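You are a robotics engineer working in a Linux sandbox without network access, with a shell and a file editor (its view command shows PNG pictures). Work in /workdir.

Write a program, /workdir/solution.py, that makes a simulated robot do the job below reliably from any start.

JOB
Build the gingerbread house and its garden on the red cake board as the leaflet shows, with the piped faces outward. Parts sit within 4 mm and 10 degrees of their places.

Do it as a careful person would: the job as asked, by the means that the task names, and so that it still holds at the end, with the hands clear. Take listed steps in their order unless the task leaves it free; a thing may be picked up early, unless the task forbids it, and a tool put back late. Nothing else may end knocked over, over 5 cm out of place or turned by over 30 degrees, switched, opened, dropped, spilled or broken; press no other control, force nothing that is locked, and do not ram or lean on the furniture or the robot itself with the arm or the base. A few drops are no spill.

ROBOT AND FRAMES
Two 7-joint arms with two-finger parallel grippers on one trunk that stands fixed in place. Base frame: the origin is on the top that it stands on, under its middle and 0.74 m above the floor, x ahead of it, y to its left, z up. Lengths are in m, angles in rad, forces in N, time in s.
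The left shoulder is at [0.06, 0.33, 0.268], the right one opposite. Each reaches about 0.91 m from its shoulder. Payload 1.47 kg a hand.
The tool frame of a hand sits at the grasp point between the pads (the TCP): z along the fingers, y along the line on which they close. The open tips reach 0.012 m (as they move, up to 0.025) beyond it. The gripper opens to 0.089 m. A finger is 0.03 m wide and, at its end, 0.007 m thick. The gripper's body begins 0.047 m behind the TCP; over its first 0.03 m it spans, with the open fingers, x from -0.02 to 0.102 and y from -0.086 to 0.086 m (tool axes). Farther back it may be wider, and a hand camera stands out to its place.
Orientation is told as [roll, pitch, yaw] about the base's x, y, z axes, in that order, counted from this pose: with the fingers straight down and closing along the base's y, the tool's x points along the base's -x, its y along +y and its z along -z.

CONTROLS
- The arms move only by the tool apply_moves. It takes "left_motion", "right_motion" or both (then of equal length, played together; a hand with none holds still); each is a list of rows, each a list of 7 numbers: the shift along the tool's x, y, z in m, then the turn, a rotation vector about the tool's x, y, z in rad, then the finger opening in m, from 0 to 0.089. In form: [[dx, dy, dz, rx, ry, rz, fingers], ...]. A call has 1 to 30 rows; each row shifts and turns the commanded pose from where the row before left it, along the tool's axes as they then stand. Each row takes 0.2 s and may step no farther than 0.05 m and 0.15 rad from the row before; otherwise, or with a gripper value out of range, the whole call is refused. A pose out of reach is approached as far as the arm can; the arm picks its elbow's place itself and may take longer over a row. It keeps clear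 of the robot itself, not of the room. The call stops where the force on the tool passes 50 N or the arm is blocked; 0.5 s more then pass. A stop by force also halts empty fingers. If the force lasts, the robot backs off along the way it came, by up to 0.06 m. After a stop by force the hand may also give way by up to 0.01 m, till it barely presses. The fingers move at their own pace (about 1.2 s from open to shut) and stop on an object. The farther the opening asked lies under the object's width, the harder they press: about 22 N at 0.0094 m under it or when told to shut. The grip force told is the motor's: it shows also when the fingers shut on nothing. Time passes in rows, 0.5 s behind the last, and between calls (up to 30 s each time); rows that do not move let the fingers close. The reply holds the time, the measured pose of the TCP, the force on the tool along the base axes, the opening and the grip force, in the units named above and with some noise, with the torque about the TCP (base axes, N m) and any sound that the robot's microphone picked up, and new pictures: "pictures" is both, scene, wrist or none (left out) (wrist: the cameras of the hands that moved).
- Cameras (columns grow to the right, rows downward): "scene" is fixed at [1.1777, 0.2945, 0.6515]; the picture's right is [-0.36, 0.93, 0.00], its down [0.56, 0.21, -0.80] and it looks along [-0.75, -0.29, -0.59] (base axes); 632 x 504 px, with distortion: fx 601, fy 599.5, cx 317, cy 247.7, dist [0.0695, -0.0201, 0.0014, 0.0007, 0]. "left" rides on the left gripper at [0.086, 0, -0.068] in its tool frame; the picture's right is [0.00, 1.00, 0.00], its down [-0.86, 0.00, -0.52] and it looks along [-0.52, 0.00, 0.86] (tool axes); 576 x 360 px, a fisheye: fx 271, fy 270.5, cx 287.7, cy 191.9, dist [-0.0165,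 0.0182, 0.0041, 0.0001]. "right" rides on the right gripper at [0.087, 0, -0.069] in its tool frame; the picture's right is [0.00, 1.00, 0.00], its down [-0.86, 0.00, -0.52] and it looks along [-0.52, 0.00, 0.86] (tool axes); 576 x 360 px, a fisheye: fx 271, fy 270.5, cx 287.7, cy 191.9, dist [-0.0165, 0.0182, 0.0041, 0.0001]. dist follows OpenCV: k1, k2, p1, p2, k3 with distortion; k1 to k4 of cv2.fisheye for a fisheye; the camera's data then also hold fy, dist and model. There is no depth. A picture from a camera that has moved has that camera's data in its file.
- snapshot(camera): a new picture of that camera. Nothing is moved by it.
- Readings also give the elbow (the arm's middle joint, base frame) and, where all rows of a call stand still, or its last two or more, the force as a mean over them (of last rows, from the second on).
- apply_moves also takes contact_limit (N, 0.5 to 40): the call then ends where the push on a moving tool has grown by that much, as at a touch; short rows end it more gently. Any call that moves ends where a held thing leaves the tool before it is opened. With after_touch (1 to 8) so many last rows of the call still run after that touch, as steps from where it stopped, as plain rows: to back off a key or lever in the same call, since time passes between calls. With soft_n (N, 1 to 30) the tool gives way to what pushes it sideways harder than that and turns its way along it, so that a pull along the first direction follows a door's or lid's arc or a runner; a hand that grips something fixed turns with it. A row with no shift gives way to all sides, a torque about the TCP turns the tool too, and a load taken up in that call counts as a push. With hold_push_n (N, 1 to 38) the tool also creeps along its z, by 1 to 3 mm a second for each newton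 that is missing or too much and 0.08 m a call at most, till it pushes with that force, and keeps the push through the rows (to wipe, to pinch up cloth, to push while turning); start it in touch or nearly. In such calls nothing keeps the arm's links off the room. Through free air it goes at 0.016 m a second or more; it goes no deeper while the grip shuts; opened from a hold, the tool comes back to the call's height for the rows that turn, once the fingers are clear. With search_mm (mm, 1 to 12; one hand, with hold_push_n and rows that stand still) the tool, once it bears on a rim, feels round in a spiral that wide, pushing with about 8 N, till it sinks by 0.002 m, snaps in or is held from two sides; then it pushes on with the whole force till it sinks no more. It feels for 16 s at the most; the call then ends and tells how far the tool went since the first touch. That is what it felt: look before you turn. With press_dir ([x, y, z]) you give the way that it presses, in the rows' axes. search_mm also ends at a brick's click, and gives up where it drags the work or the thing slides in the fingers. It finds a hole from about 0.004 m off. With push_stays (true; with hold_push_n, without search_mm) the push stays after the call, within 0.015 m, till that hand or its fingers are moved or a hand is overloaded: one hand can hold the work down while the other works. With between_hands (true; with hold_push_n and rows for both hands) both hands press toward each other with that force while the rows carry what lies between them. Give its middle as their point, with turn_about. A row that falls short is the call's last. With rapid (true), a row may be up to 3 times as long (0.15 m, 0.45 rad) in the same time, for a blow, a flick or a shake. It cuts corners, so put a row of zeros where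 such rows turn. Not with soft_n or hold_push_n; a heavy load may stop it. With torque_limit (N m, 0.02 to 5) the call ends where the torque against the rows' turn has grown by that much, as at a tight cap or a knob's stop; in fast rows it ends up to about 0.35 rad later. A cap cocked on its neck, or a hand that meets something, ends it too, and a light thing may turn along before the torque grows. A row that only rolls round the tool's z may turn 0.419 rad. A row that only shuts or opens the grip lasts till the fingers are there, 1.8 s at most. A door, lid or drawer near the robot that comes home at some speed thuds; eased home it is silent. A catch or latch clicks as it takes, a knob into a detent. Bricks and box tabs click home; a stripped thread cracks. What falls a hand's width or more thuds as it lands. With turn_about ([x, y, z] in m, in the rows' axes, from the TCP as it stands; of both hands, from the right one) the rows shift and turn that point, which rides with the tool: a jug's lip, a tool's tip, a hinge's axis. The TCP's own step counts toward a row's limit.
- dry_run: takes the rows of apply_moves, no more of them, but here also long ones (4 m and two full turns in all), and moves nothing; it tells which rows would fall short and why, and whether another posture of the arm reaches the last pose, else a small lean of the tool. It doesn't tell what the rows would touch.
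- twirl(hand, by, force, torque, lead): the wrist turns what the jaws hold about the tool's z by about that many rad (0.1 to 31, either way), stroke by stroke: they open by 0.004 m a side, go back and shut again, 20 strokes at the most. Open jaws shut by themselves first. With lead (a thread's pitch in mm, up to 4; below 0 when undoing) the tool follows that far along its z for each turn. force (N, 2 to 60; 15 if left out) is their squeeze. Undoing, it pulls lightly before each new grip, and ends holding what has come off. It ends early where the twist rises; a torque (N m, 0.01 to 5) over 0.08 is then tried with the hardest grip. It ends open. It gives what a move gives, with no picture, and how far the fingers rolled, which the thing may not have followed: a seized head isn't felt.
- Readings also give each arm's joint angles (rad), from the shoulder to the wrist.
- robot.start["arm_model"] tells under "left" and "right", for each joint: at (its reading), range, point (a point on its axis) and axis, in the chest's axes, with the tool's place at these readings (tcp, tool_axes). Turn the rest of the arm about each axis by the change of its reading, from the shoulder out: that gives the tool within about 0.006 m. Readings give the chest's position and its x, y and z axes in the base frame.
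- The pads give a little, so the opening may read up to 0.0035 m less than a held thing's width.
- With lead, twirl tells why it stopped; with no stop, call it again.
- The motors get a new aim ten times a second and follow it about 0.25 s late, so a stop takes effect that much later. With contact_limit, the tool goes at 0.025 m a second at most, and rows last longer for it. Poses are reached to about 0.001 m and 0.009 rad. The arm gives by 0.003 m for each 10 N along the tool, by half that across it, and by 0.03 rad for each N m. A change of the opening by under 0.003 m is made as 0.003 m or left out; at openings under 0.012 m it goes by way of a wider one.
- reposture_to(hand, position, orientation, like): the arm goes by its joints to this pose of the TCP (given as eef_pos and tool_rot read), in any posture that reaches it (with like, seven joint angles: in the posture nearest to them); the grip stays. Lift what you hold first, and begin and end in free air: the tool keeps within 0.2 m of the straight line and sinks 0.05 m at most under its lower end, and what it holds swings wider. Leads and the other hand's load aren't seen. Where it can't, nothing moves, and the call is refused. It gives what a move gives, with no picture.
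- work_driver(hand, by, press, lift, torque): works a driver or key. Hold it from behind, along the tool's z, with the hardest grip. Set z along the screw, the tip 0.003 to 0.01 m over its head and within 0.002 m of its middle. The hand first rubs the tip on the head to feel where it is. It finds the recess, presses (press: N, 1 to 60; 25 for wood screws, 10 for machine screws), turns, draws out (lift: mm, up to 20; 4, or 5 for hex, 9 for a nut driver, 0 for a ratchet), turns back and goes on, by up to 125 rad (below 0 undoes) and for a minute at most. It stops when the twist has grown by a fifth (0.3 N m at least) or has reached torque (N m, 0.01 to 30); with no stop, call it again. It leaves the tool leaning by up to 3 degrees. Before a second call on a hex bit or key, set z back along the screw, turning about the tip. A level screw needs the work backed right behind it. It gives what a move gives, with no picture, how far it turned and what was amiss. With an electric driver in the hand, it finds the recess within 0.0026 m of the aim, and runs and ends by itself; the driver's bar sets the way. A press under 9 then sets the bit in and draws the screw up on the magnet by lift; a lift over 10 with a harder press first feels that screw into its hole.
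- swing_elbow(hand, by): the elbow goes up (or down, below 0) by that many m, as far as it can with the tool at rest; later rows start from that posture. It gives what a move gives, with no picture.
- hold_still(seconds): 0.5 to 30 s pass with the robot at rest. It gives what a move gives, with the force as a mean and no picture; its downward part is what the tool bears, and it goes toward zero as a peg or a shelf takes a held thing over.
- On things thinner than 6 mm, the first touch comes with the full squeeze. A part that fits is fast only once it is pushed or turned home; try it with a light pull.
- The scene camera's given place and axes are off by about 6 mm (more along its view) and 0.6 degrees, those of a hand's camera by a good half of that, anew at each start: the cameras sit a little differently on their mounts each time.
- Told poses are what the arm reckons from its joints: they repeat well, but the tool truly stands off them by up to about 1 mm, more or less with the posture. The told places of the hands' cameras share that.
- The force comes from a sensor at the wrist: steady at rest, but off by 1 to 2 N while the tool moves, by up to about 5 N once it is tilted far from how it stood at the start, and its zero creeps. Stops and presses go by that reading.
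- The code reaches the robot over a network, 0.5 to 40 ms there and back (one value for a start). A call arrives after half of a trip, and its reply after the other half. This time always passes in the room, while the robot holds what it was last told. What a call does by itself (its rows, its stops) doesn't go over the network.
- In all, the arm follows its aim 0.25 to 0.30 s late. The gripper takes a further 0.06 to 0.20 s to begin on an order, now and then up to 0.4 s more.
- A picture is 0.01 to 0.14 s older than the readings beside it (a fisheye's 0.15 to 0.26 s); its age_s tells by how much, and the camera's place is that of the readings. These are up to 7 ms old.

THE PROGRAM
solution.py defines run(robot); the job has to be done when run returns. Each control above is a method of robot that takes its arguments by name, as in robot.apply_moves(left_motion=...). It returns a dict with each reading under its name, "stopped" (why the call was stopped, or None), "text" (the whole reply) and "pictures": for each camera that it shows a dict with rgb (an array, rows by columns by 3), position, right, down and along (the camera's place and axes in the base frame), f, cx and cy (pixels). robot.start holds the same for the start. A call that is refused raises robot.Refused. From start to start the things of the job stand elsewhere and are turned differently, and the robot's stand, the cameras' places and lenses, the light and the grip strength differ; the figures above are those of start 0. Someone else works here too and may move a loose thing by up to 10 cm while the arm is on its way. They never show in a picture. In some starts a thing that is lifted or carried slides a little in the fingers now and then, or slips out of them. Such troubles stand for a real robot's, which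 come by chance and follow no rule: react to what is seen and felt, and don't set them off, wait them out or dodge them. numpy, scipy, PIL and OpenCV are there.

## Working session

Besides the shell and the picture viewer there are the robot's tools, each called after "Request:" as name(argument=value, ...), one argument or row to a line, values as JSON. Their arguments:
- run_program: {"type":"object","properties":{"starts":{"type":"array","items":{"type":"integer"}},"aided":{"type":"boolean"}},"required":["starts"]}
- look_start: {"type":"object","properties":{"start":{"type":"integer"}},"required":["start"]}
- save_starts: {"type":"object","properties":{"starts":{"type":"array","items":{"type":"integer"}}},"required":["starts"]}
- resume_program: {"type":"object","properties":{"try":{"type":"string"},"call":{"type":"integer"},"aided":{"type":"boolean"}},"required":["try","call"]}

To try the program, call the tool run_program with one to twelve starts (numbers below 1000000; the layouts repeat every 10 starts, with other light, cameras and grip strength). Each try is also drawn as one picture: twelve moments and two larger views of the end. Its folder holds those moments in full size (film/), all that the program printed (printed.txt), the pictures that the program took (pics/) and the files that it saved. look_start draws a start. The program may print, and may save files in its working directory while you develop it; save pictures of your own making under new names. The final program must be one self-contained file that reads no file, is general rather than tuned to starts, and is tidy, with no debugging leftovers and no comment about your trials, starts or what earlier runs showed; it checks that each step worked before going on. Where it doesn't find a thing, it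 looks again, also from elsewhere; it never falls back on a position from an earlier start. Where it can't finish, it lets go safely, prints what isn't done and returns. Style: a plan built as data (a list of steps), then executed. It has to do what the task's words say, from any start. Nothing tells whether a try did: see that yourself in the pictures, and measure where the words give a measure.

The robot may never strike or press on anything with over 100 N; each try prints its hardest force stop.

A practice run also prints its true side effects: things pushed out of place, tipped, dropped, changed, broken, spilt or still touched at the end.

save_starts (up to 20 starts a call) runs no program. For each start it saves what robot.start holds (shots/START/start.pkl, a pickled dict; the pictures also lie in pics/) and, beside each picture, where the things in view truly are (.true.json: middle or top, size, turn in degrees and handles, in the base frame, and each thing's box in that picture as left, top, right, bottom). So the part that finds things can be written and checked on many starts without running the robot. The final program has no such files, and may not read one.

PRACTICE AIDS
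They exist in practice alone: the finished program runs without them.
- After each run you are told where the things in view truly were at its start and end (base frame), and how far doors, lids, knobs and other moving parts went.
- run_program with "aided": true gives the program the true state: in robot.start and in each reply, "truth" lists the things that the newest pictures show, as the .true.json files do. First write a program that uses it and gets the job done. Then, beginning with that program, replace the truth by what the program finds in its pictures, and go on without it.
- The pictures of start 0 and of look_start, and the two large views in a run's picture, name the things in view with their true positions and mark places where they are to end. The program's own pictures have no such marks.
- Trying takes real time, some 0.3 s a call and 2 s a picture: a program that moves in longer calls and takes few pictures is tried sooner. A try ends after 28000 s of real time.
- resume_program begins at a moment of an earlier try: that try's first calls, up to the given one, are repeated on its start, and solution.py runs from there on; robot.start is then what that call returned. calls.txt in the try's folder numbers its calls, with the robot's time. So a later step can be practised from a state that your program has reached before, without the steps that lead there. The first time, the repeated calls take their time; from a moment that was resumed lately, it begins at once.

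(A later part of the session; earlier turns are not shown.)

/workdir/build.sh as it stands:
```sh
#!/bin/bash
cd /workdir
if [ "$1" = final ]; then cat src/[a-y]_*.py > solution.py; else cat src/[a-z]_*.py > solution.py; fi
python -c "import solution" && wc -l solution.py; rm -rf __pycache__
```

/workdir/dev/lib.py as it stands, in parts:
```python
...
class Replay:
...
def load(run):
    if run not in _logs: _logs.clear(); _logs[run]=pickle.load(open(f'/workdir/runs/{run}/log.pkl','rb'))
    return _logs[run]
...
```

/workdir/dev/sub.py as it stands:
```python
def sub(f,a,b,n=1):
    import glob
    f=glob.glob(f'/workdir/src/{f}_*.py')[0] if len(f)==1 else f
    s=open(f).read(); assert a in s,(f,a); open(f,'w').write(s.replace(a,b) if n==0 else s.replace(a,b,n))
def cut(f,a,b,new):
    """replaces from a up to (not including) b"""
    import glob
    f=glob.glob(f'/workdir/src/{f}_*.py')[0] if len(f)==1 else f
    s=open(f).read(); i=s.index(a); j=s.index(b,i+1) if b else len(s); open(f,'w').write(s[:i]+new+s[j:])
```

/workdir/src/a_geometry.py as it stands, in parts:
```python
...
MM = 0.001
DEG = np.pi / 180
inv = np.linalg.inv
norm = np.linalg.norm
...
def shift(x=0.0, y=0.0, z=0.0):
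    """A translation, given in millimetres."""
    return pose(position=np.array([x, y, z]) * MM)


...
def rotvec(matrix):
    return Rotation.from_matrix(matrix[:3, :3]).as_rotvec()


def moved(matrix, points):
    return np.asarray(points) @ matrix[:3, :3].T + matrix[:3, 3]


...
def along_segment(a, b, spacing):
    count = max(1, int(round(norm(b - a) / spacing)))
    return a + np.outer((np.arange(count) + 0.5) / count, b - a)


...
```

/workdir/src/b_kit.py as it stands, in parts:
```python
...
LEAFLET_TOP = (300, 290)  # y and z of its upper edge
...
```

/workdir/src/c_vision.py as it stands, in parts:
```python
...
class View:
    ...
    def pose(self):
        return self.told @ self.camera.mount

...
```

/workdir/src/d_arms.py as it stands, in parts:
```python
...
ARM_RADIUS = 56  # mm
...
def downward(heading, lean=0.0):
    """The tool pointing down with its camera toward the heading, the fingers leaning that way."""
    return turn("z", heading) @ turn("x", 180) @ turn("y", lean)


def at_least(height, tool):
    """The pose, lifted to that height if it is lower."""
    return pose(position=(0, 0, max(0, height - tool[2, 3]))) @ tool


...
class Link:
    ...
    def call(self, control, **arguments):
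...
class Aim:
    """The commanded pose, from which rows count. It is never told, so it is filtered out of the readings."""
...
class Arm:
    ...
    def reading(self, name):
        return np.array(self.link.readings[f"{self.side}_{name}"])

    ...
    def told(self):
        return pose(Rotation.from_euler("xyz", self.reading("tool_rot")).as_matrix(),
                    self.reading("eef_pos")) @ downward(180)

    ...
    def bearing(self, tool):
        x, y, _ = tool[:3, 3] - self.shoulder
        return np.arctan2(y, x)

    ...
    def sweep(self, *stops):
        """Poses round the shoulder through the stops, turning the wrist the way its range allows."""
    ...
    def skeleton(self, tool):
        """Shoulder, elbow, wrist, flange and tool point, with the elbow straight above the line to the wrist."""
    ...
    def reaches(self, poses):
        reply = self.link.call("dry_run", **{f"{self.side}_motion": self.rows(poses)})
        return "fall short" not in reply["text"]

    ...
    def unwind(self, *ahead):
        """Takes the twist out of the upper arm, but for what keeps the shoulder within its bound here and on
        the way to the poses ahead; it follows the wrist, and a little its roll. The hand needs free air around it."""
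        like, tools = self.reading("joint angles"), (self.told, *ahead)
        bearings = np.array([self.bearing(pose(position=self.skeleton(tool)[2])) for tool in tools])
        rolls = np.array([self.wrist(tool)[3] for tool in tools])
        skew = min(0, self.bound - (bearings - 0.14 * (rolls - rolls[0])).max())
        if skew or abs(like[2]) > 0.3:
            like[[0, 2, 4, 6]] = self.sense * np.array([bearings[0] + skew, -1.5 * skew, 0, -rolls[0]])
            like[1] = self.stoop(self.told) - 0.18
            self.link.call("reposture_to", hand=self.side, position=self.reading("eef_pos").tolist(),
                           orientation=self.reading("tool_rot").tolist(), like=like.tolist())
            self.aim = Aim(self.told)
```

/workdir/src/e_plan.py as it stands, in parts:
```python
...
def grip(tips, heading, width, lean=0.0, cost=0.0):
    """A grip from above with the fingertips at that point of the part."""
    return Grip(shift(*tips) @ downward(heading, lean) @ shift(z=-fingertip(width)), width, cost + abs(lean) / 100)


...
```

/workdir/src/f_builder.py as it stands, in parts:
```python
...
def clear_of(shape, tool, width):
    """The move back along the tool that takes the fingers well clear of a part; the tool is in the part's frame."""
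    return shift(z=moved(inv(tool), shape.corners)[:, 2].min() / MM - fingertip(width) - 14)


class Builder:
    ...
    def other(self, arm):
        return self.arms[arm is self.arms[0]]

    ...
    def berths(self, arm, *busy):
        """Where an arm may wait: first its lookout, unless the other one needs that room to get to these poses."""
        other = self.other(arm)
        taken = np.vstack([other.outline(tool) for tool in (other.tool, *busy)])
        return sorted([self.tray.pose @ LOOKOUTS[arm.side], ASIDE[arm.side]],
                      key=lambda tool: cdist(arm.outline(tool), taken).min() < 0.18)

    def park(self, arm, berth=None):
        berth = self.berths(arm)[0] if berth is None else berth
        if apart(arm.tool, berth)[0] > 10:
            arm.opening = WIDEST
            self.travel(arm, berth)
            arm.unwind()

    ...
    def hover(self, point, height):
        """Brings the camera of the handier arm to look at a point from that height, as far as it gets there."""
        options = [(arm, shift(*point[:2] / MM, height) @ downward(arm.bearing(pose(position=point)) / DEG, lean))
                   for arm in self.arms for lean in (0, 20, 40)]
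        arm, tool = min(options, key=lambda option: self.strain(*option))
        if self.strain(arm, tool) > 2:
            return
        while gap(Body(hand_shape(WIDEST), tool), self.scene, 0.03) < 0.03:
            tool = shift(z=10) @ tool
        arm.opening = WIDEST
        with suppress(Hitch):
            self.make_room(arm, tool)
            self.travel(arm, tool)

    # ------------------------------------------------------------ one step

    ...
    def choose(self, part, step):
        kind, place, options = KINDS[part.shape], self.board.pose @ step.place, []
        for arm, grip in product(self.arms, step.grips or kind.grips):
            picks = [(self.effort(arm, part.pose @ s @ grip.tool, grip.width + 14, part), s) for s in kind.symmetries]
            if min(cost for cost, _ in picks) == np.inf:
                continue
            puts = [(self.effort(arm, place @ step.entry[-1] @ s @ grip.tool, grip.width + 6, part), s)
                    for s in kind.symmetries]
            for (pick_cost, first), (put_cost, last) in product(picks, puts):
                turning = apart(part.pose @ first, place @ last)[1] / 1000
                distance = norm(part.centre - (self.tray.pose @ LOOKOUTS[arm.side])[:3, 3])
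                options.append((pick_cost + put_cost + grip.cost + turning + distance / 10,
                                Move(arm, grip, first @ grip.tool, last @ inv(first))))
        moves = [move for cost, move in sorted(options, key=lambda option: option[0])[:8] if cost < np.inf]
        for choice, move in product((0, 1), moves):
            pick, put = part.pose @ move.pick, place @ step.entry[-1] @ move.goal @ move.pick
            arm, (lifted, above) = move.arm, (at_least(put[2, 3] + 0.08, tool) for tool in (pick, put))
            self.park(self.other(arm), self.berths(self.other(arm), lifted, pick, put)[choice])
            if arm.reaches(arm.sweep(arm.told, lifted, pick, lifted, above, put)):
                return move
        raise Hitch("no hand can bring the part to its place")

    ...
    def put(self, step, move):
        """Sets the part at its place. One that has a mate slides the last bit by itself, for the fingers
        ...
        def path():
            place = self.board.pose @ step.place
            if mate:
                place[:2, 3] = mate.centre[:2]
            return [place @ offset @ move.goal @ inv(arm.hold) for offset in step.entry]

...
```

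```bash
cd /workdir && grep -n -A45 "STEP door" runs/032_start87/log.txt | cut -c1-230 | head -70
```

```text
142:[131  276.3] STEP door
143-[132  283.9]       apply r 28  [-915.7 -376.3  199.5] q [-0.9  0.5 -1.   1.7  0.4  1.2  0.1] F [-0.2 -0.2  0.4] w 88.8 0.0  
144-[133  285.1]       swing r 0  [-915.5 -376.3  199.8] q [-1.2  0.4 -0.6  1.7  0.2  1.1  0.2] F [-0.   0.1  0. ] w 88.8 0.1  
145-[134  286.5]       repos r 0  [-915.7 -376.2  199.5] q [-1.7  0.3 -0.   1.7  0.   1.1  0.4] F [-0.1 -0.1 -0. ] w 88.8 0.0  
146-[135  286.5]   move left [   0.   -15.9   37.4 -123.1  123.1    8.6] [0. 0. 0. 0. 0. 0.]
147-[136  287.3]       repos l 0  [249.9  50.5 170.9] q [ 0.3  0.3 -0.2  1.8  0.4  1.3  0.7] F [-1.2 -0.3  0.1] w 88.8 0.0  
148-[137  293.2]       apply l 20  [-333.8   15.3  132.7] q [ 1.   0.4  0.4  1.8 -0.1  1.1  0.7] F [-0.3 -0.4  0.4] w 43.6 0.1  {'left hand out of reach, approached as far as the arm can': 'row 20 (row 20: the arm would meet the o
149-[137  293.2] HITCH in pick the hand was held up on its way
150-[138  294.2]       apply l 1  [-334.1   15.4  132.7] q [ 1.   0.4  0.4  1.8 -0.1  1.1  0.7] F [-0.3 -0.4  0.1] w 51.6 0.0  
151-[139  295.0]       apply l 1  [-334.1   15.4  132.7] q [ 1.   0.4  0.4  1.8 -0.1  1.1  0.7] F [-0.3 -0.4 -0. ] w 51.6 0.1  
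152-[140  296.9]       apply l 7  [-332.7    9.8  172.8] q [ 1.   0.4  0.4  1.7 -0.1  1.2  0.7] F [-0.3 -0.3 -0. ] w 51.6 0.0  
153-[141  301.6]       apply l 20  [249.1  53.3 172.7] q [ 0.2  0.3 -0.2  1.8  0.4  1.3  0.7] F [-1.4 -0.3  0.5] w 88.4 0.0  
154-[142  302.4]       repos l 0  [248.9  53.4 172.3] q [ 0.2  0.3 -0.2  1.8  0.4  1.3  0.7] F [-1.4  0.1  0.3] w 88.4 0.1  
155-[143  303.1]       apply r 1  [-915.7 -376.3  199.4] q [-1.7  0.3 -0.1  1.7  0.   1.1  0.4] F [ 0.2 -0.1  0. ] w 88.8 0.1  
156-[144  303.9]       apply r 1  [-915.7 -376.3  199.4] q [-1.7  0.3 -0.1  1.7  0.   1.1  0.4] F [ 0.3  0.2 -0.1] w 88.8 0.1  
157-[145  305.8]       apply r 7  [-915.3 -376.   240.1] q [-1.7  0.3 -0.1  1.7  0.   1.2  0.4] F [ 0.1  0.  -0.2] w 88.8 0.1  
158-[146  312.2]       apply r 29  [-189.4 -194.2  152.7] q [-0.7 -0.4  0.7  2.6  0.7  1.1  1. ] F [0.2 0.1 0.3] w 88.8 0.2  
159-[147  314.1]       repos r 0  [-189.7 -194.1  152.1] q [ 0.4 -0.4 -0.3  2.7  0.4  0.9  1.3] F [ 0.3 -0.1 -0. ] w 88.8 0.1  
160:[147  314.1] STEP door
161-[148  314.9]    locate 0.1 s 0.7821782178217822 [-339.    42.5    9.9    1.1   -0.3   -4.8]
162-[149  320.0]       apply l 20  [-339.4   41.7  160.1] q [ 0.9  0.1  0.7  2.5  1.1 -0.2 -1. ] F [-2.2  1.1  0.2] w 88.4 0.1  
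163-[150  321.7]       apply l 6 c3 [-339.4   41.2  135.3] q [ 0.6  0.3  1.1  2.5  1.1 -0.4 -1.1] F [-2.1  0.7  0.4] w 88.4 0.1  
164-[151  322.5]    locate 0.1 s 0.8068965517241379 [-340.    43.6    9.9    2.7    0.1   -1.1]
165-[151  322.5]   FOUND door [-340.    43.6    9.9    2.7    0.1   -1.1]
166-[152  329.8]       apply r 28  [-916.7 -378.   202.1] q [ 0.5 -0.6 -2.   1.7 -0.5  1.2  0.7] F [ 0.2 -0.3 -0.4] w 88.8 0.0  
167-[153  331.2]       swing r 0  [-916.5 -378.5  201.9] q [ 1.  -0.3 -2.7  1.7 -0.2  1.1  0.5] F [ 0.4 -0.1 -0.1] w 88.8 0.0  
168-[153  331.2] REFUSED reposture_to was refused: it found no way there; nothing moved
169-[153  331.2] HITCH in park reposture_to was refused: it found no way there; nothing moved
170-[154  331.9]       apply l 1  [-339.7   41.1  135.3] q [ 0.6  0.3  1.1  2.5  1.1 -0.4 -1.1] F [-1.9  0.7  0.5] w 88.4 0.0  
171-[155  332.7]       apply l 1  [-339.7   41.1  135.3] q [ 0.6  0.3  1.1  2.5  1.1 -0.4 -1.1] F [-1.9  1.   0.5] w 88.4 0.0  
172-[156  334.8]       apply l 7  [-324.8   61.5  167. ] q [-0.1  0.   1.8  2.5  1.6 -0.2 -1.4] F [-2.1  0.6  0.2] w 88.4 0.0  
173-[157  340.0]       apply l 19  [249.1  49.4 169.7] q [-2.2 -0.5  2.1  1.8  0.7  1.5  0.5] F [-1.2 -0.1  0.6] w 88.4 0.0  
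174-[158  341.3]       swing l 0  [249.5  50.3 170. ] q [-2.6 -0.4  2.6  1.8  0.5  1.3  0.7] F [-1.3 -0.1  0.5] w 88.4 0.0  
175-[159  345.2]       repos l 0  [249.7  50.1 169.6] q [ 0.3  0.3 -0.2  1.8  0.4  1.3  0.7] F [-1.2 -0.1  0.3] w 88.4 0.1  
176-[160  345.9]       apply r 1  [-916.8 -378.2  201.9] q [ 1.  -0.3 -2.7  1.7 -0.2  1.1  0.5] F [ 0.1 -0.1 -0.2] w 88.8 0.1  
177-[161  346.7]       apply r 1  [-916.8 -378.2  201.9] q [ 1.  -0.3 -2.7  1.7 -0.2  1.1  0.5] F [ 0.1 -0.1 -0. ] w 88.8 0.0  
178-[162  348.6]       apply r 7  [-917.  -378.4  242.3] q [ 0.9 -0.3 -2.6  1.6 -0.2  1.2  0.5] F [ 0.3  0.  -0.1] w 88.8 0.1  
179-[163  355.1]       apply r 29  [-190.  -196.4  146.9] q [ 2.1  0.6 -2.1  2.6  0.9  1.2  0.8] F [ 0.2  0.2 -0.3] w 88.8 0.0  
180-[164  356.4]       swing r 0  [-190.5 -196.7  146.7] q [ 2.7  0.3 -2.7  2.6  0.6  1.   1.1] F [ 0.2  0.1 -0.1] w 88.8 0.0  
181-[165  359.9]       repos r 0  [-190.3 -196.3  147. ] q [ 0.4 -0.3 -0.3  2.6  0.4  0.9  1.3] F [0.2 0.1 0. ] w 88.8 0.0  
182:[165  359.9] STEP door
183-[166  366.3]       apply r 28  [-917.8 -378.6  200. ] q [-0.9  0.5 -1.   1.7  0.4  1.2  0.1] F [ 0.4  0.1 -0.4] w 88.8 0.1  
184-[167  367.4]       swing r 0  [-917.4 -378.7  200.1] q [-1.2  0.4 -0.6  1.7  0.2  1.1  0.2] F [0.3 0.2 0. ] w 88.8 0.1  
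185-[168  368.8]       repos r 0  [-918.1 -378.6  200. ] q [-1.7  0.3 -0.1  1.7  0.   1.1  0.4] F [ 0.3  0.2 -0.2] w 88.8 0.1  
186-[169  368.8]    dry left hand would fall short: row 5, 6 (row 5: the arm would meet the other arm; short by 0.092 m and 0.0 rad; another posture of the arm reaches the last pose)
187-[170  368.8]    dry left hand would fall short: row 7, 8, 9 (row 7: the arm would meet the other arm; short by 0.092 m and 0.017 rad; another posture of the arm reaches the last pose)
188-[171  375.2]       apply r 29  [-190.  -194.1  146. ] q [-0.6 -0.4  0.7  2.6  0.7  1.   1. ] F [ 0.4 -0.4  0.1] w 88.8 0.1  
189-[172  377.1]       repos r 0  [-190.3 -193.9  146.2] q [ 0.4 -0.3 -0.3  2.7  0.4  0.9  1.3] F [ 0.3 -0.1 -0.1] w 88.8 0.0  
190-[173  377.1]   move left [   0.   -15.9   37.4 -123.1  123.1    8.6] [0. 0. 0. 0. 0. 0.]
191-[174  377.9]       repos l 0  [249.8  50.2 169.9] q [ 0.3  0.3 -0.2  1.8  0.4  1.3  0.7] F [-1.5 -0.3  0.3] w 88.4 0.0  
192-[175  383.8]       apply l 20  [-339.8   17.4  126.7] q [ 1.   0.5  0.4  1.7 -0.1  1.1  0.6] F [-0.  -0.8  0.1] w 43.6 0.0  
193-[177  386.9]       apply l 8 c3 [-340.8   16.9   91.6] q [ 1.1  0.5  0.4  1.8 -0.1  1.   0.6] F [-0.2 -0.6 -0.1] w 43.6 0.1  
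194-[178  387.7]    fit 0.3 s [ 0.2 -0.4 -1.3] [-0.4 -0.2 -0.3] [ 0.5  0.  -0.3] [-0.  -0.3  0.1 -0.1 -0.1 -1. ] | white:0.92/62,0.93/494,0.92/672 door:0.95/62,0.86/36,0.85/27
195-[179  390.9]       apply l 11 c3 [-341.6   25.6   48.6] q [ 1.1  0.6  0.4  1.8 -0.1  0.9  0.6] F [-0.6 -0.3  0.2] w 43.6 0.1  
196-[180  392.6]       apply l 1  [-341.5   25.5   48.7] q [ 1.1  0.6  0.4  1.8 -0.1  0.9  0.6] F [-0.6 -0.4  0.6] w 30.0 13.6  
197-[181  393.4]       apply l 1  [-341.5   25.5   48.7] q [ 1.1  0.6  0.4  1.8 -0.1  0.9  0.6] F [-0.6 -0.4  0.2] w 30.0 13.9  
198-[182  394.5]       apply l 3  [-341.3   25.    63.2] q [ 1.1  0.5  0.4  1.8 -0.1  1.   0.6] F [-0.2 -0.5 -0.1] w 30.0 13.4  
199-[183  399.7]       apply l 22  [  1.5 -33.  136.3] q [ 0.6  0.3  0.2  2.  -0.1  1.1 -0. ] F [-0.1 -0.4 -0. ] w 30.0 13.1  
200-[185  403.5]       apply l 11 c3 [  0.4 -34.2  84.1] q [ 0.6  0.3  0.2  2.  -0.1  0.9  0. ] F [-0.3 -0.3 -0.2] w 30.0 13.3  
201-[186  404.3]    fit 0.3 s [-0.1  0.2 -1.1] [-1.4 -0.1 -0.1] [0.2 0.7 0.2] [ 0.1  0.3  0.1 -0.   0.1 -0.1] | white:0.93/522,0.92/483,0.91/573 door:0.41/59,0.81/16,0.80/5
202-[186  404.3]    wide [ 0.1  0.1  0.5 -0.   1.  -0. ] 0.59/83
203-[187  407.6]       apply l 11 c4 [  0.2 -23.6  68.1] q [ 0.6  0.3  0.2  2.1 -0.1  0.9  0. ] F [-0.2  0.6  0.5] w 30.0 13.2 TOUCH row 11 
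204-[188  408.8]       apply l 3  [  0.3 -23.8  67.9] q [ 0.6  0.4  0.2  2.1 -0.1  0.9  0. ] F [-1.   3.4  3.5] w 30.0 13.4  
205-[189  410.0]       apply l 4 c4 [  0.1 -23.6  67.9] q [ 0.6  0.3  0.2  2.1 -0.1  0.9  0. ] F [-0.6  0.4  0.6] w 30.0 13.4 TOUCH row 3  
206-[190  411.1]       apply l 3  [ -0.1 -23.3  67.1] q [ 0.6  0.3  0.2  2.1 -0.1  0.9  0. ] F [0.  4.9 7.1] w 30.0 13.8  
207-[191  412.4]       apply l 3 c4 [  0.2 -23.7  66.2] q [ 0.6  0.4  0.2  2.1 -0.1  0.9  0. ] F [-0.4  0.3 -0.6] w 29.6 13.6 TOUCH row 3  
208-[192  413.5]       apply l 3  [  0.2 -23.3  62.3] q [ 0.6  0.4  0.2  2.1 -0.1  0.9 -0. ] F [-0.4  1.   0.6] w 29.6 13.5  
209-[193  414.5]       apply l 2 c4 [ -0.  -22.7  61.3] q [ 0.6  0.4  0.2  2.1 -0.1  0.8  0. ] F [-0.  -0.   0.3] w 29.6 13.5  
210-[194  415.2]    BOARD [ 0.01 -1.03  0.   -0.    0.    2.25] (np.float64(0.7853297442799462), 1486)
211-[194  415.2]    fit 0.4 s [ 0.   0.3 -1.2] [-1.  -0.2 -0.2] [0.1 0.4 0.1] [-0.   0.2 -0.1 -0.  -0.  -0. ] | white:0.88/474,0.92/466,0.94/543 door:0.47/45,0.40/5,0.00/0
```

```bash
cd /workdir/dev && cat > ed.py <<'EOF'
from sub import *
sub('f','''            pick, put = part.pose @ move.pick, place @ step.entry[-1] @ move.goal @ move.pick
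            arm, (lifted, above) = move.arm, (at_least(put[2, 3] + 0.08, tool) for tool in (pick, put))
            self.park(self.other(arm), self.berths(self.other(arm), lifted, pick, put)[choice])
            if arm.reaches(arm.sweep(arm.told, lifted, pick, lifted, above, put)):
                return move
''','''            arm, pick, put = move.arm, part.pose @ move.pick, place @ step.entry[-1] @ move.goal @ move.pick
            ready = pick @ clear_of(part.shape, move.pick, move.grip.width)
            coming, lifted, above = (at_least(put[2, 3] + 0.08, tool) for tool in (ready, pick, put))
            self.park(self.other(arm), self.berths(self.other(arm), lifted, pick, put)[choice])
            if arm.reaches(arm.sweep(arm.told, coming, ready, pick, lifted, above, put)):
                return move
''')
sub('f','''        options = [(arm, shift(*point[:2] / MM, height) @ downward(arm.bearing(pose(position=point)) / DEG, lean))
                   for arm in self.arms for lean in (0, 20, 40)]
''','''        above = shift(*point[:2] / MM, height)
        options = [(arm, above @ downward(arm.bearing(above) / DEG + roll, lean))
                   for arm in self.arms for roll, lean in ((0, 0), (0, 20), (0, 40), (-90, 0), (90, 0))]
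''')
sub('d','''            self.link.call("reposture_to", hand=self.side, position=self.reading("eef_pos").tolist(),
                           orientation=self.reading("tool_rot").tolist(), like=like.tolist())
            self.aim = Aim(self.told)
''','''            with suppress(Hitch):
                self.link.call("reposture_to", hand=self.side, position=self.reading("eef_pos").tolist(),
                               orientation=self.reading("tool_rot").tolist(), like=like.tolist())
                self.aim = Aim(self.told)
''')
EOF
python ed.py && cd .. && ./build.sh && cd dev && cat fake.py | head -60 && time python fake.py 7 | tail -5
```

```text
1529 solution.py
# kinematic stand-in robot: checks the logic and the planner without pictures
import sys; sys.path.insert(0,'/workdir'); import os; os.chdir('/tmp')
import pickle,json,numpy as np, solution as S
from scipy.spatial.transform import Rotation
from lib import truth_board
k=int(sys.argv[1]) if len(sys.argv)>1 else 0
B=truth_board(json.load(open(f'/workdir/shots/{k}/pics/000_scene.true.json'))['things'])
if len(sys.argv)>2: dx,dy,da=map(float,sys.argv[2:5]); B=S.shift(dx,dy)@B@S.turn('z',da)
class Fake:
    replay=True
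    class Refused(Exception): pass
    def __init__(s):
        s.start=pickle.load(open(f'/workdir/shots/{k}/start.pkl','rb')); s.r=dict(s.start)
    def apply_moves(s,**a):
        for h in('left','right'):
            if h+'_motion' not in a: continue
            M=S.pose(Rotation.from_euler('xyz',s.r[h+'_tool_rot']).as_matrix(),s.r[h+'_eef_pos'])@S.downward(180)
            assert 0<len(a[h+'_motion'])<=30
            for row in a[h+'_motion']:
                assert np.linalg.norm(row[:3])<=.05 and np.linalg.norm(row[3:6])<=.15; M=M@S.twist(row[:6])
            s.r[h+'_eef_pos']=M[:3,3]; s.r[h+'_tool_rot']=Rotation.from_matrix((M@S.inv(S.downward(180)))[:3,:3]).as_euler('xyz')
            arm=[x for x in S._S['b'].arms if x.side==h][0]
            s.r[h+'_width']=max(row[6],W.get(h,0)/1000); s.r[h+'_grip_force']=5; s.r[h+'_joint angles']=[0]*6+[-arm.sense*arm.wrist(M)[3]]
        s.r['time_s']+=.5+.2*len(a.get('left_motion',a.get('right_motion')))
        return dict(s.r)
    def reposture_to(s,**a): return dict(s.r)
    def dry_run(s,**a): return {'text':'every row is in reach'}
W={}
def calibrate(self,views,r):
    M=B@S.inv(self.board.pose)
    for b in self.scene: b.pose=M@b.pose
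S.Builder.look=S.Builder.look_at=S.Builder.look_in_hand=lambda *a,**k:1.0; S.Builder.calibrate=calibrate; S.Builder.inspect=lambda *a:None
S.Arm.grips=lambda s:True; S.Builder.find_kit=lambda s:(calibrate(s,0,0),True)[1]
ch=S.Builder.choose
def choose(self,*a):
    m=ch(self,*a)
    if m: W[m.arm.side]=m.grip.width
    return m
S.Builder.choose=choose
S.run(Fake())
The house and its garden are built.
real 22 cpu 23
real	0m23.009s
user	0m23.084s
sys	0m0.104s
```

```bash
cd /workdir && grep -c leant runs/03[12]*/log.txt | grep -v ':0'; grep -h leant runs/03[12]*/log.txt | sed 's/  */ /g' | cut -c1-330 | head -20; df -h /workdir | tail -1; du -sh runs
```

```text
runs/031_start85/log.txt:4
runs/032_start86/log.txt:2
[508 880.4] apply l 7 c3 [ 335.7 -114.3 44. ] q [ 0.2 0.9 -0.1 1.4 0.2 0.6 -0.2] F [-0.1 0.2 0.1] w 33.3 0.1 {'the left upper arm leant on something, up to 15 N': ''}
[509 881.5] apply l 1 [ 335.7 -114.4 44.2] q [ 0.2 0.9 -0.1 1.4 0.2 0.6 -0.2] F [-0.2 0.1 -0.1] w 19.2 6.6 {'the left upper arm leant on something, up to 15 N': ''}
[510 882.2] apply l 1 [ 335.7 -114.4 44.2] q [ 0.2 0.9 -0.1 1.4 0.2 0.6 -0.2] F [-0.1 0.1 0. ] w 19.2 6.3 {'the left upper arm leant on something, up to 15 N': ''}
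[511 883.4] apply l 3 [ 335.9 -114.6 57.7] q [ 0.2 0.9 -0.1 1.4 0.2 0.6 -0.2] F [-0.1 0.2 -0.2] w 19.2 6.7 {'the left upper arm leant on something, up to 15 N': ''}
[510 878.8] apply l 29 [ 29.3 -49.8 142.5] q [ 0.1 0.8 0.6 1.3 -0.1 1.6 -2.5] F [0.1 0.2 0.1] w 19.0 6.2 {'the left upper arm leant on something, up to 4 N': ''}
[511 879.9] swing l 0 [ 29.5 -50.1 142.6] q [ 0.3 0.7 0.3 1.3 0. 1.6 -2.6] F [ 0.1 -0. 0.5] w 19.0 6.6 {'the left upper arm leant on something, up to 5 N': ''}
/dev/vda        252G   30G   52G  37% /
27G	runs
```

```bash
cd /workdir && Q=1 W=210 ./lr 031_start85 492 516; cat dev/cl.py; cat dev/lib.py | head -50
```

```text
492 l 1 [243.5 -150.6 72.1] q [0.5 0.8 -0.2 1.5 0.1 0.7 0.2] F [-0.1 -0. 0.1] w 41.6 0.0 
493 l 1 [243.5 -150.6 72.1] q [0.5 0.8 -0.2 1.5 0.1 0.7 0.2] F [-0.1 0.1 0.1] w 41.6 0.1 
494 l 7 [236.4 -143.4 110.9] q [0.5 0.7 -0.2 1.5 0.1 0.7 0.2] F [-0.1 -0. -0.1] w 41.6 0.0 
495 l 9 [248.9 50.5 170.7] q [0.2 0.5 -0.3 1.6 0.4 1.4 0.6] F [0.1 0. -0.1] w 88.8 0.1 
496 repos l 0 [249. 50.3 170.6] q [0.2 0.5 -0.3 1.6 0.4 1.4 0.6] F [0.2 0.1 0.] w 88.8 0.1 
497 r 1 [-190.9 -194.4 150.6] q [0.1 -0.1 0. 2.5 0.5 0.9 1.3] F [-0.2 0.6 0.] w 88.8 0.1 
498 r 1 [-190.9 -194.4 150.6] q [0.1 -0.1 0. 2.5 0.5 0.9 1.3] F [-0.3 0.7 -0.1] w 88.8 0.0 
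499 r 7 [-199.4 -207.4 189.] q [0.1 -0.2 0. 2.4 0.5 1. 1.3] F [-0.3 0.7 -0.4] w 88.8 0.0 
500 r 3 [-191.1 -195. 150.3] q [0.1 -0.1 0. 2.4 0.5 0.9 1.3] F [-0.5 0.8 -0.3] w 88.8 0.1 
500 STEP front right drop
501 locate 0.9 s 0.8 [336.7 -114.9 9.3 -0.7 -0.2 -12.4]
502 l 11 [336.7 -114.2 125.3] q [0.3 0.7 -0.2 1.4 0.2 0.7 -0.1] F [-0.4 0.3 -0.3] w 88.8 0.1 
503 locate 0.0 s 0.9285714285714286 [335.2 -115.9 8.9 -2. 0. -13.5]
503 FOUND yellow drop [335.2 -115.9 8.9 -2. 0. -13.5]
504 move left [0.4 -0.4 34.6 159.8 -66.2 21.] [0. 0. 0. 0. 0. 0.]
505 l 3 [332.7 -108.3 70.9] q [0.2 0.8 -0.1 1.4 0.2 0.6 -0.2] F [0.3 0.2 0.] w 33.3 0.0 
506 l 1 c3 [331.8 -108. 70.6] q [0.2 0.8 -0.1 1.4 0.2 0.6 -0.2] F [-0.1 -0. -0.2] w 33.3 0.1 
507 fit [-0.1 0.6 -0. -0.1 -0.1 -0.2] | white:0.54/13,0.83/369,0.96/232 yello:0.97/34,0.81/26,1.00/11
508 l 7 c3 [335.7 -114.3 44.] q [0.2 0.9 -0.1 1.4 0.2 0.6 -0.2] F [-0.1 0.2 0.1] w 33.3 0.1 {'the left upper arm leant on something, up to 15 N': ''}
509 l 1 [335.7 -114.4 44.2] q [0.2 0.9 -0.1 1.4 0.2 0.6 -0.2] F [-0.2 0.1 -0.1] w 19.2 6.6 {'the left upper arm leant on something, up to 15 N': ''}
510 l 1 [335.7 -114.4 44.2] q [0.2 0.9 -0.1 1.4 0.2 0.6 -0.2] F [-0.1 0.1 0.] w 19.2 6.3 {'the left upper arm leant on something, up to 15 N': ''}
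511 l 3 [335.9 -114.6 57.7] q [0.2 0.9 -0.1 1.4 0.2 0.6 -0.2] F [-0.1 0.2 -0.2] w 19.2 6.7 {'the left upper arm leant on something, up to 15 N': ''}
512 l 19 [27.4 -89. 118.] q [0.8 0.3 -0.2 2.1 -0.1 0.6 0.7] F [-0.3 0.1 -0.1] w 19.2 6.6 
513 BOARD [-1.59 -0.25 0. -0. 0. 2.58] (np.float64(0.8656565656565657), 990)
514 l 9 c3 [27.7 -88.7 76.7] q [0.9 0.4 -0.3 2.1 -0.1 0.4 0.7] F [-0.1 0.1 -0.2] w 19.2 6.6 
515 fit [-0.1 -0.1 -0. 0. -0. 0.] | white:0.88/198,0.83/368,0.95/269 yello:0.74/27,0.53/15,0.94/17
515 wide [-0.1 -0. -0.1 0. -0. 0.] 0.74/58
516 l 8 c4 [27. -89.4 59.2] q [0.9 0.4 -0.3 2.1 -0.1 0.4 0.7] F [-0.1 0.5 0.1] w 19.2 6.3 TOUCH row 8 
from lib import *
for d in sorted(glob.glob('/workdir/runs/031_*')):
    run=os.path.basename(d); s,log=load(run); b=Builder(Replay(s,None)); arm=b.arms[0]
    tray=[e for e in log if 'state' in e[1]][-1][1]['state']['tray']; R=[]; q=[]
    for n,(c,a,r) in enumerate(log):
        if c=='dry_run' or isinstance(r,str) or not('left_motion' in a or a.get('hand')=='left'): continue
        b.link.readings.update(r); q.append((round(r['left_joint angles'][0],2),n+1))
        f=lambda e:norm((moved(inv(tray),along_segment(arm.shoulder,e,.01))/MM)[:,1:]-LEAFLET_TOP,axis=1).min()-ARM_RADIUS
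        R.append((f(arm.reading('elbow')),f(arm.skeleton(arm.told)[1]),n+1,*moved(inv(tray),arm.told[:3,3])[:2]/MM,*r['left_joint angles'][:3]))
    R=np.array(sorted(R)); seen=set(); out=[]
    for x in R:
        k=tuple((x[3:5]/30).round())
        if k not in seen and len(out)<3: seen.add(k); out.append('%.0f/%.0f #%d (%.0f,%.0f) q %.2f %.2f %.1f'%tuple(x))
    print(run,'|'.join(out),min(q))
import glob,pickle,json,time,sys,os
os.environ['OMP_NUM_THREADS']='1';os.environ['OPENBLAS_NUM_THREADS']='1'
for f in sorted(glob.glob('/workdir/src/[a-y]_*.py')): exec(compile(open(f).read(),f,'exec'))
np.set_printoptions(precision=2,suppress=True,linewidth=170)
def six(M): return np.r_[M[:3,3]/MM,rotvec(M)/DEG].round(2)
def draw(view,found,sc=2,crop=None):
    im=cv2.resize(np.clip(view.raw,0,255).astype(np.uint8)[...,::-1],None,fx=sc,fy=sc,interpolation=cv2.INTER_CUBIC)
    for m in found:
        if m.view is not view: continue
        px=view.project(m.points); ms=m.misses()
        for p,q,s,e in zip(px,m.found,m.strength,ms):
            a=tuple(((p+.5)*sc-.5).round().astype(int).tolist());b=tuple(((q+.5)*sc-.5).round().astype(int).tolist())
            c=(0,255,0) if s>.2 and abs(e)<1.3 else (255,0,255) if s>.2 else (255,120,0)
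            cv2.circle(im,a,1,c,-1)
            if s>.2: cv2.line(im,a,b,c)
    if crop is not None: im=im[crop[1]*sc:crop[3]*sc,crop[0]*sc:crop[2]*sc]
    return im[::-1,::-1].copy() if view.fisheye else im
def sheet(ims,cols,out='/workdir/v/a.png'):
    H=max(i.shape[0] for i in ims);W=max(i.shape[1] for i in ims)
    rows=-(-len(ims)//cols);M=np.zeros((rows*H,cols*W,3),np.uint8)
    for k,i in enumerate(ims): M[k//cols*H:k//cols*H+i.shape[0],k%cols*W:k%cols*W+i.shape[1]]=i
    cv2.imwrite(out,M)
def truth_board(th):
    nom=np.array([[0,0],[-235,105],[235,105],[-235,40],[235,40],[-205,-25],[205,-25],[-340,40],[-305,-25],[-295,-90],[-200,-90],[305,-25],[295,-90],[200,-90],[0,-165],[-190,-155]])/1000
    tr=np.array([t['centre'][:2] for t in th]); a=(nom-nom.mean(0))@[1,1j]; b=(tr-tr.mean(0))@[1,1j]
    R=turn('z',np.angle((b*a.conj()).sum())/DEG)
    return pose(R[:3,:3],[*(tr.mean(0)-R[:2,:2]@nom.mean(0)),0])
class Replay:
    class Refused(Exception): pass
    def __init__(s,start,reply): s.start=start; s.reply=reply
    def apply_moves(s,**k): return s.reply
_logs={}
def load(run):
    if run not in _logs: _logs.clear(); _logs[run]=pickle.load(open(f'/workdir/runs/{run}/log.pkl','rb'))
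    return _logs[run]
def restore(run,n):
    """A builder in the state of photograph call n."""
    start,log=load(run); c,a,r=log[n-1]; st=a['state']
    b=Builder(Replay({**start,**r},r))
    b.board.pose=b.guides.pose=st['board']; b.tray.pose=b.racks.pose=st['tray']
    for x in b.room: x.pose=st['tray']
    for p,q in zip(b.parts,st['poses']): p.pose=q
    for cam,m in zip([x.camera for x in b.arms]+[b.scene_camera],st['mounts']): cam.mount=m
    for arm,k in zip(b.arms,st['loads']):
        if k is not None: arm.load=b.parts[k]; arm.hold=inv(arm.tool)@arm.load.pose
    b.placed={s:b.parts[st['placed'][s.name]] for s in PLAN if s.name in st['placed']}
    return b
def around(view,found,point,half=80,N=400):
    c=view.project(point); h=half*MM*view.focal[0]/norm(point-view.pose[:3,3]); s=N/2/h*(-1 if view.fisheye else 1)
    A=np.array([[s,0,N/2-s*c[0]],[0,s,N/2-s*c[1]]])
```

```bash
cd /workdir && Q=1 W=210 ./lr 032_start86 492 520
```

```text
492 l 7 [211.7 -112.4 84.] q [0.3 0.8 0.1 1.3 -0.1 1. -0.7] F [-0.4 0.1 0.5] w 41.5 0.0 
493 l 16 [250.3 50.4 170.8] q [0.1 0.5 -0.2 1.6 0.4 1.4 0.7] F [-0.3 0.6 -0.3] w 88.7 0.0 
494 repos l 0 [250.3 50.1 170.7] q [0.1 0.5 -0.2 1.6 0.4 1.4 0.7] F [0.1 0.6 0.] w 88.7 0.2 
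495 r 1 [-190. -194.4 149.7] q [0.3 -0.1 -0.2 2.4 0.5 0.9 1.2] F [0.1 -0.3 0.2] w 88.7 0.1 
496 r 1 [-190. -194.4 149.7] q [0.3 -0.1 -0.2 2.4 0.5 0.9 1.2] F [0.2 -0.2 0.1] w 88.7 0.0 
497 r 7 [-198.9 -206.7 186.8] q [0.3 -0.1 -0.2 2.3 0.4 1. 1.2] F [0.2 -0.1 -0.] w 88.7 0.0 
498 r 3 [-189.4 -194.7 150.7] q [0.3 -0.1 -0.2 2.4 0.5 0.9 1.2] F [0.1 -0.4 0.5] w 88.7 0.0 
498 STEP back right drop
499 locate 0.0 s 0.8969072164948454 [210.9 -112.3 9.8 -0.2 0.5 -14.6]
500 l 13 [211.8 -111.7 124.9] q [0.3 0.5 -0. 1.8 0. 0.5 -0.] F [-0.5 0.6 0.8] w 88.7 0.0 
501 locate 0.0 s 0.8541666666666666 [211.1 -112.3 9.9 -0.6 0.3 -15.2]
501 FOUND purple drop [211.1 -112.3 9.9 -0.6 0.3 -15.2]
502 move left [-3.2 3.2 35.1 151.2 -62.6 40.5] [0. 0. 0. -0. -0. -180.]
503 l 3 [202.3 -96.4 69.9] q [0.4 0.5 -0.1 2. 0. 0. 0.1] F [-0.8 0.7 0.8] w 32.6 0.0 
504 l 1 c3 [202.1 -95.4 69.1] q [0.4 0.5 -0.1 2. 0. 0. 0.1] F [-0.9 0.6 1.] w 32.6 0.1 
505 fit [0.3 0.1 -0.1 -0. -0.1 0.1] | white:1.00/9,0.93/397,0.97/378 purpl:1.00/28,0.91/34,0.76/34
506 l 7 c3 [209. -107.7 44.9] q [0.4 0.6 -0.1 2. 0. 0. 0.1] F [-0.5 0.9 0.7] w 33.3 0.4 
507 l 1 [206.5 -109.3 45.3] q [0.4 0.6 -0.1 2. 0. 0. 0.1] F [-2.2 -1.6 1.7] w 19.0 7.0 
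508 l 1 [206.5 -109.3 45.3] q [0.4 0.6 -0.1 2. 0. 0. 0.1] F [-2. -1.7 1.7] w 19.0 7.3 
509 l 3 [206.1 -109. 59.6] q [0.4 0.6 -0.1 2. 0. 0. 0.1] F [-1.1 0.7 1.1] w 19.0 6.8 
510 l 29 [29.3 -49.8 142.5] q [0.1 0.8 0.6 1.3 -0.1 1.6 -2.5] F [0.1 0.2 0.1] w 19.0 6.2 {'the left upper arm leant on something, up to 4 N': ''}
511 swing l 0 [29.5 -50.1 142.6] q [0.3 0.7 0.3 1.3 0. 1.6 -2.6] F [0.1 -0. 0.5] w 19.0 6.6 {'the left upper arm leant on something, up to 5 N': ''}
513 l 13 c3 [30.1 -51.1 82.1] q [0.3 0.8 0.3 1.3 0. 1.5 -2.6] F [0.3 -0.1 -0.] w 19.0 7.5 
514 fit [0.1 -0. 0. -0. 0. 0.] | white:0.79/222,0.93/393,0.96/430 purpl:0.00/15,0.50/12,0.70/20
514 wide [0.2 0. 1.3 0. 0.3 0.] 0.53/49
515 l 9 c4 [30.2 -52.3 58.2] q [0.3 0.8 0.3 1.4 0. 1.4 -2.6] F [0.3 -0.1 0.2] w 19.0 7.0 
517 l 1 [30.2 -52.5 58.3] q [0.3 0.8 0.3 1.4 0. 1.4 -2.6] F [0.2 -0.1 -0.] w 25.5 0.1 
518 l 1 [30.2 -52.5 58.3] q [0.3 0.8 0.3 1.4 0. 1.4 -2.6] F [0.3 -0.1 0.2] w 25.5 0.0 
519 l 5 [39.4 -62.3 81.4] q [0.3 0.8 0.3 1.3 0. 1.5 -2.6] F [0.4 -0.1 0.1] w 25.5 0.1 
520 l 30 [237.4 40.2 168.2] q [0.3 0.5 -0.4 1.6 0.5 1.4 0.4] F [-0.1 0.5 0.2] w 88.7 0.1 
```

```bash
cd /workdir/dev && cat > cl2.py <<'EOF'
from lib import *
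for d in sorted(glob.glob('/workdir/runs/03[12]_*')):
    run=os.path.basename(d); s,log=load(run); b=Builder(Replay(s,None)); arm=b.arms[0]
    tray=[e for e in log if 'state' in e[1]][-1][1]['state']['tray']; R=[]
    for n,(c,a,r) in enumerate(log):
        if c=='dry_run' or isinstance(r,str) or not('left_motion' in a or a.get('hand')=='left'): continue
        b.link.readings.update(r)
        f=lambda e:norm((moved(inv(tray),along_segment(arm.shoulder,e,.01))/MM)[:,1:]-LEAFLET_TOP,axis=1).min()-ARM_RADIUS
        R.append((f(arm.reading('elbow')),f(arm.skeleton(arm.told)[1]),n+1,*moved(inv(tray),arm.told[:3,3])[:2]/MM,*r['left_joint angles'][:3],'leant' in r['text']))
    R=np.array(sorted(R)); seen=set(); out=[]
    for x in R:
        k=tuple((x[3:5]/30).round())
        if k not in seen and len(out)<2 or x[-1]: seen.add(k); out.append('%.0f/%.0f #%d (%.0f,%.0f) q %.2f %.2f %.1f %d'%tuple(x))
    print(run[4:],(moved(inv(tray),arm.shoulder)/MM).round(),round(rotvec(tray)[2]/DEG),'|'.join(out))
EOF
python cl2.py
```

```text
start70 [-118.  447.  268.] 45 13/21 #483 (247,-152) q 0.52 0.79 -0.3 0|19/29 #360 (288,-91) q 0.53 0.76 -0.4 0
start74 [-110.  458.  268.] 45 19/25 #516 (247,-152) q 0.50 0.80 -0.3 0|30/30 #433 (200,-90) q 0.25 0.76 0.0 0
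start79 [-60. 460. 268.] 45 19/22 #525 (250,-155) q 0.46 0.81 -0.1 0|37/43 #381 (288,-90) q 0.55 0.68 -0.3 0
start80 [-118.  448.  268.] 45 12/21 #498 (247,-152) q 0.54 0.80 -0.3 0|18/29 #358 (287,-91) q 0.53 0.77 -0.4 0
start82 [-20. 466. 268.] 47 18/18 #511 (131,-166) q 0.43 0.82 0.1 0|22/21 #493 (191,-155) q 0.35 0.81 0.1 0
start84 [-110.  458.  268.] 45 19/25 #525 (246,-153) q 0.48 0.80 -0.2 0|29/29 #420 (199,-91) q 0.27 0.76 0.0 0
start85 [-102.  452.  268.] 43 12/15 #509 (336,-116) q 0.20 0.89 -0.1 1|12/15 #510 (336,-116) q 0.20 0.89 -0.1 1|12/15 #508 (336,-116) q 0.20 0.89 -0.1 1|16/19 #511 (337,-116) q 0.20 0.86 -0.1 1
start88 [-70. 456. 268.] 46 17/20 #524 (249,-156) q 0.41 0.81 -0.1 0|35/35 #446 (200,-90) q 0.30 0.69 0.0 0
start81 [-52. 464. 268.] 44 21/24 #560 (250,-155) q 0.48 0.81 -0.1 0|41/47 #417 (288,-90) q 0.57 0.67 -0.3 0
start83 [-50. 465. 268.] 44 21/24 #485 (250,-156) q 0.48 0.81 -0.1 0|40/46 #363 (288,-91) q 0.56 0.68 -0.3 0
start86 [-74. 476. 268.] 46 17/20 #548 (250,-155) q 0.43 0.88 -0.2 0|25/24 #519 (39,-62) q 0.26 0.85 0.3 0|43/42 #510 (30,-50) q 0.08 0.79 0.6 1|44/42 #511 (30,-50) q 0.25 0.73 0.3 1
start87 [-32. 450. 268.] 43 14/13 #511 (189,-155) q 0.41 0.81 0.1 0|27/25 #553 (250,-156) q 0.26 0.74 0.1 0
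start89 [-61. 460. 268.] 45 12/13 #483 (213,-132) q 0.38 0.86 -0.0 0|19/21 #523 (250,-156) q 0.45 0.81 -0.1 0
start90 [-118.  448.  268.] 45 17/29 #336 (288,-89) q 0.56 0.78 -0.5 0|23/35 #327 (282,-90) q 0.58 0.73 -0.5 0
start91 [-51. 464. 268.] 44 22/24 #491 (250,-156) q 0.47 0.80 -0.1 0|40/39 #410 (199,-90) q 0.36 0.69 0.0 0
start92 [-19. 466. 268.] 47 16/15 #464 (189,-155) q 0.33 0.85 0.1 0|28/28 #504 (250,-156) q 0.41 0.77 -0.1 0
start93 [-50. 465. 268.] 44 22/24 #501 (250,-155) q 0.46 0.81 -0.1 0|41/47 #365 (287,-89) q 0.57 0.67 -0.3 0
start96 [-74. 475. 268.] 45 17/19 #475 (251,-156) q 0.42 0.88 -0.1 0|38/44 #353 (288,-90) q 0.51 0.75 -0.3 0
start97 [-33. 451. 268.] 43 14/13 #503 (190,-154) q 0.42 0.81 0.1 0|27/26 #544 (249,-155) q 0.29 0.74 0.1 0
start98 [-69. 455. 268.] 46 17/20 #472 (250,-156) q 0.41 0.81 -0.1 0|34/39 #355 (288,-91) q 0.49 0.68 -0.3 0
```

```bash
cd /workdir/dev && cat > cl3.py <<'EOF'
from lib import *
for d in sorted(glob.glob('/workdir/runs/%s_*'%sys.argv[1])):
    run=os.path.basename(d); s,log=load(run); b=Builder(Replay(s,None)); arm=b.arms[0]
    tray=[e for e in log if 'state' in e[1]][-1][1]['state']['tray']; R=[]
    h=rotvec(tray)[2]
    for n,(c,a,r) in enumerate(log):
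        if c=='dry_run' or isinstance(r,str) or not('left_motion' in a or a.get('hand')=='left'): continue
        b.link.readings.update(r); q=r['left_joint angles']
        R.append((q[0]+h-np.pi/4-0.6*(q[1]-0.8),n+1,*moved(inv(tray),arm.told[:3,3])/MM,*q[:3],q[6],'leant' in r['text']))
    R=np.array(sorted(R)); seen=set(); out=[]
    for x in R:
        k=tuple((x[2:4]/60).round())
        if k not in seen and len(out)<3: seen.add(k); out.append('%.2f #%d (%.0f,%.0f,%.0f) q %.2f %.2f %.1f %.1f %d'%tuple(x))
    print(run[9:],(moved(inv(tray),arm.shoulder)/MM).round()[1],'|'.join(out))
EOF
python cl3.py '03[12]'; cat leaf4.py | head -30
```

```text
70 447.0 0.20 #17 (255,54,170) q 0.04 0.52 -0.2 0.7 0|0.32 #100 (205,-24,62) q 0.17 0.54 0.0 -2.1 0|0.37 #264 (305,-24,73) q 0.35 0.76 -0.4 0.7 0
74 458.0 0.27 #16 (240,42,168) q 0.09 0.50 -0.2 0.6 0|0.28 #433 (200,-90,42) q 0.25 0.76 0.0 -0.5 0|0.28 #434 (200,-90,43) q 0.25 0.76 0.0 -0.5 0
79 460.0 0.36 #17 (256,52,170) q 0.12 0.40 -0.1 0.7 0|0.39 #444 (200,-91,42) q 0.33 0.69 0.0 -0.4 0|0.41 #100 (205,-25,63) q 0.23 0.48 0.1 -2.0 0
80 448.0 0.18 #17 (254,41,170) q 0.03 0.54 -0.1 0.7 0|0.25 #412 (201,-90,42) q 0.23 0.74 0.0 -0.5 0|0.27 #415 (201,-90,56) q 0.23 0.72 0.0 -0.5 0
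82 466.0 0.25 #553 (250,-156,45) q 0.20 0.78 0.1 -0.5 0|0.28 #18 (235,50,170) q -0.07 0.28 0.1 0.9 0|0.28 #550 (251,-148,72) q 0.19 0.71 0.1 -0.5 0
84 458.0 0.24 #17 (245,47,170) q 0.06 0.50 -0.1 0.7 0|0.28 #369 (289,-91,104) q 0.24 0.74 -0.0 -2.0 0|0.28 #358 (289,-90,104) q 0.24 0.74 -0.0 -2.0 0
85 452.0 0.12 #508 (336,-116,44) q 0.20 0.89 -0.1 -0.2 1|0.21 #16 (265,49,170) q 0.08 0.52 -0.1 0.7 0|0.32 #278 (305,-26,73) q 0.31 0.73 -0.3 0.7 0
88 456.0 0.29 #118 (249,50,170) q 0.03 0.40 -0.1 0.7 0|0.32 #104 (205,-25,62) q 0.11 0.50 0.1 -2.0 0|0.38 #378 (289,-89,104) q 0.27 0.65 -0.0 -1.9 0
81 464.0 0.35 #17 (245,57,169) q 0.10 0.35 -0.1 0.8 0|0.38 #104 (205,-25,63) q 0.23 0.50 0.1 -2.0 0|0.40 #455 (200,-89,42) q 0.36 0.68 0.0 -0.4 0
83 465.0 0.35 #18 (247,44,169) q 0.11 0.38 -0.1 0.8 0|0.42 #102 (203,-26,63) q 0.24 0.48 0.1 -2.0 0|0.42 #405 (199,-90,42) q 0.37 0.69 0.0 -0.4 0
86 476.0 0.09 #510 (30,-50,143) q 0.08 0.79 0.6 -2.5 1|0.24 #519 (39,-62,81) q 0.26 0.85 0.3 -2.6 0|0.24 #489 (212,-113,45) q 0.26 0.85 0.1 -0.7 0
87 450.0 -1.92 #159 (250,50,170) q -2.58 -0.35 2.6 0.7 0|0.25 #553 (250,-156,46) q 0.26 0.74 0.1 -0.5 0|0.29 #550 (249,-148,73) q 0.25 0.67 0.1 -0.5 0
89 460.0 0.33 #483 (213,-132,42) q 0.38 0.86 -0.0 0.2 0|0.36 #373 (289,-91,103) q 0.28 0.66 0.0 -1.9 0|0.36 #362 (290,-90,103) q 0.28 0.66 0.0 -1.9 0
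90 448.0 0.20 #18 (252,52,169) q 0.04 0.52 -0.2 0.7 0|0.29 #479 (248,-59,43) q 0.27 0.74 -0.1 -0.7 0|0.33 #99 (204,-26,62) q 0.18 0.55 0.0 -2.2 0
91 464.0 0.34 #17 (254,50,169) q 0.12 0.38 -0.1 0.8 0|0.40 #410 (199,-90,41) q 0.36 0.69 0.0 -0.4 0|0.41 #413 (199,-90,55) q 0.35 0.67 0.0 -0.4 0
92 466.0 0.28 #18 (250,42,170) q -0.04 0.33 0.1 0.8 0|0.34 #464 (189,-155,42) q 0.33 0.85 0.1 -0.3 0|0.39 #425 (200,-90,41) q 0.27 0.66 0.1 -0.3 0
93 465.0 0.36 #295 (305,-24,72) q 0.27 0.62 -0.1 -2.3 0|0.37 #17 (253,48,169) q 0.13 0.39 -0.1 0.8 0|0.40 #422 (200,-89,42) q 0.35 0.69 0.0 -0.4 0
96 475.0 0.30 #18 (246,50,170) q 0.08 0.45 -0.1 0.8 0|0.36 #397 (200,-89,42) q 0.32 0.75 0.0 -0.4 0|0.37 #102 (205,-25,62) q 0.21 0.55 0.1 -2.1 0
97 451.0 -1.96 #152 (250,50,170) q -2.62 -0.35 2.6 0.7 0|0.28 #387 (295,-90,133) q 0.22 0.65 0.1 -2.1 0|0.28 #388 (295,-90,133) q 0.22 0.65 0.1 -2.1 0
98 455.0 0.35 #17 (251,55,170) q 0.08 0.39 -0.1 0.7 0|0.39 #393 (199,-90,41) q 0.30 0.69 0.0 -0.5 0|0.39 #395 (199,-90,42) q 0.30 0.69 0.0 -0.5 0
from lib import *
for a in sys.argv[1:]:
  for d in sorted(glob.glob(f'/workdir/runs/{a}*')):
    run=os.path.basename(d)
    s,log=load(run); ns=[n+1 for n,e in enumerate(log) if 'state' in e[1] and 'inspect' in e[1]['state']['by']]
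    b=restore(run,ns[-1]); v=b.photograph()[2]
    g=lambda p:cv2.GaussianBlur(cv2.cvtColor(np.asarray(p['scene']['rgb']),cv2.COLOR_RGB2GRAY),(0,0),.7)
    g0=g(log[ns[0]-1][2]['pictures']); P=np.array([(x,165+135*t,290*t) for x in range(-190,200,20) for t in np.arange(.3,.95,.07)])*MM
    px=v.project(moved(b.tray.pose,P)); ok=v.inside(px,10)&(v.cast([],px)[1]>norm(moved(b.tray.pose,P)-v.pose[:3,3],axis=1)); P,px=P[ok],px[ok]
    J=np.stack([(v.project(moved(b.tray.pose,P+d))-px) for d in([MM,0,0],[0,MM,0],np.c_[-(P[:,1]-.3),P[:,0]+.1,0*P[:,0]]*DEG)],-1)
    out=run
    for pics in [s['pictures']]+[log[n-1][2]['pictures'] for n in ns[1:]]:
        if not len(px): break
        q,st,err=cv2.calcOpticalFlowPyrLK(g0,g(pics),px.astype(np.float32),None,winSize=(15,15),maxLevel=2)
        k=(st[:,0]>0)&(err[:,0]<np.maximum(5,np.percentile(err,20)))
        if k.sum()<8: continue
        A=J[k].reshape(-1,3); y=(q-px)[k].ravel(); w=np.ones(len(y))
        for _ in range(15): x=np.linalg.lstsq(A*w[:,None],y*w,rcond=None)[0]; w=1/np.sqrt(.02+(A@x-y)**2)
        out+=' %.0f'%abs(x[1])
    print(out)
```

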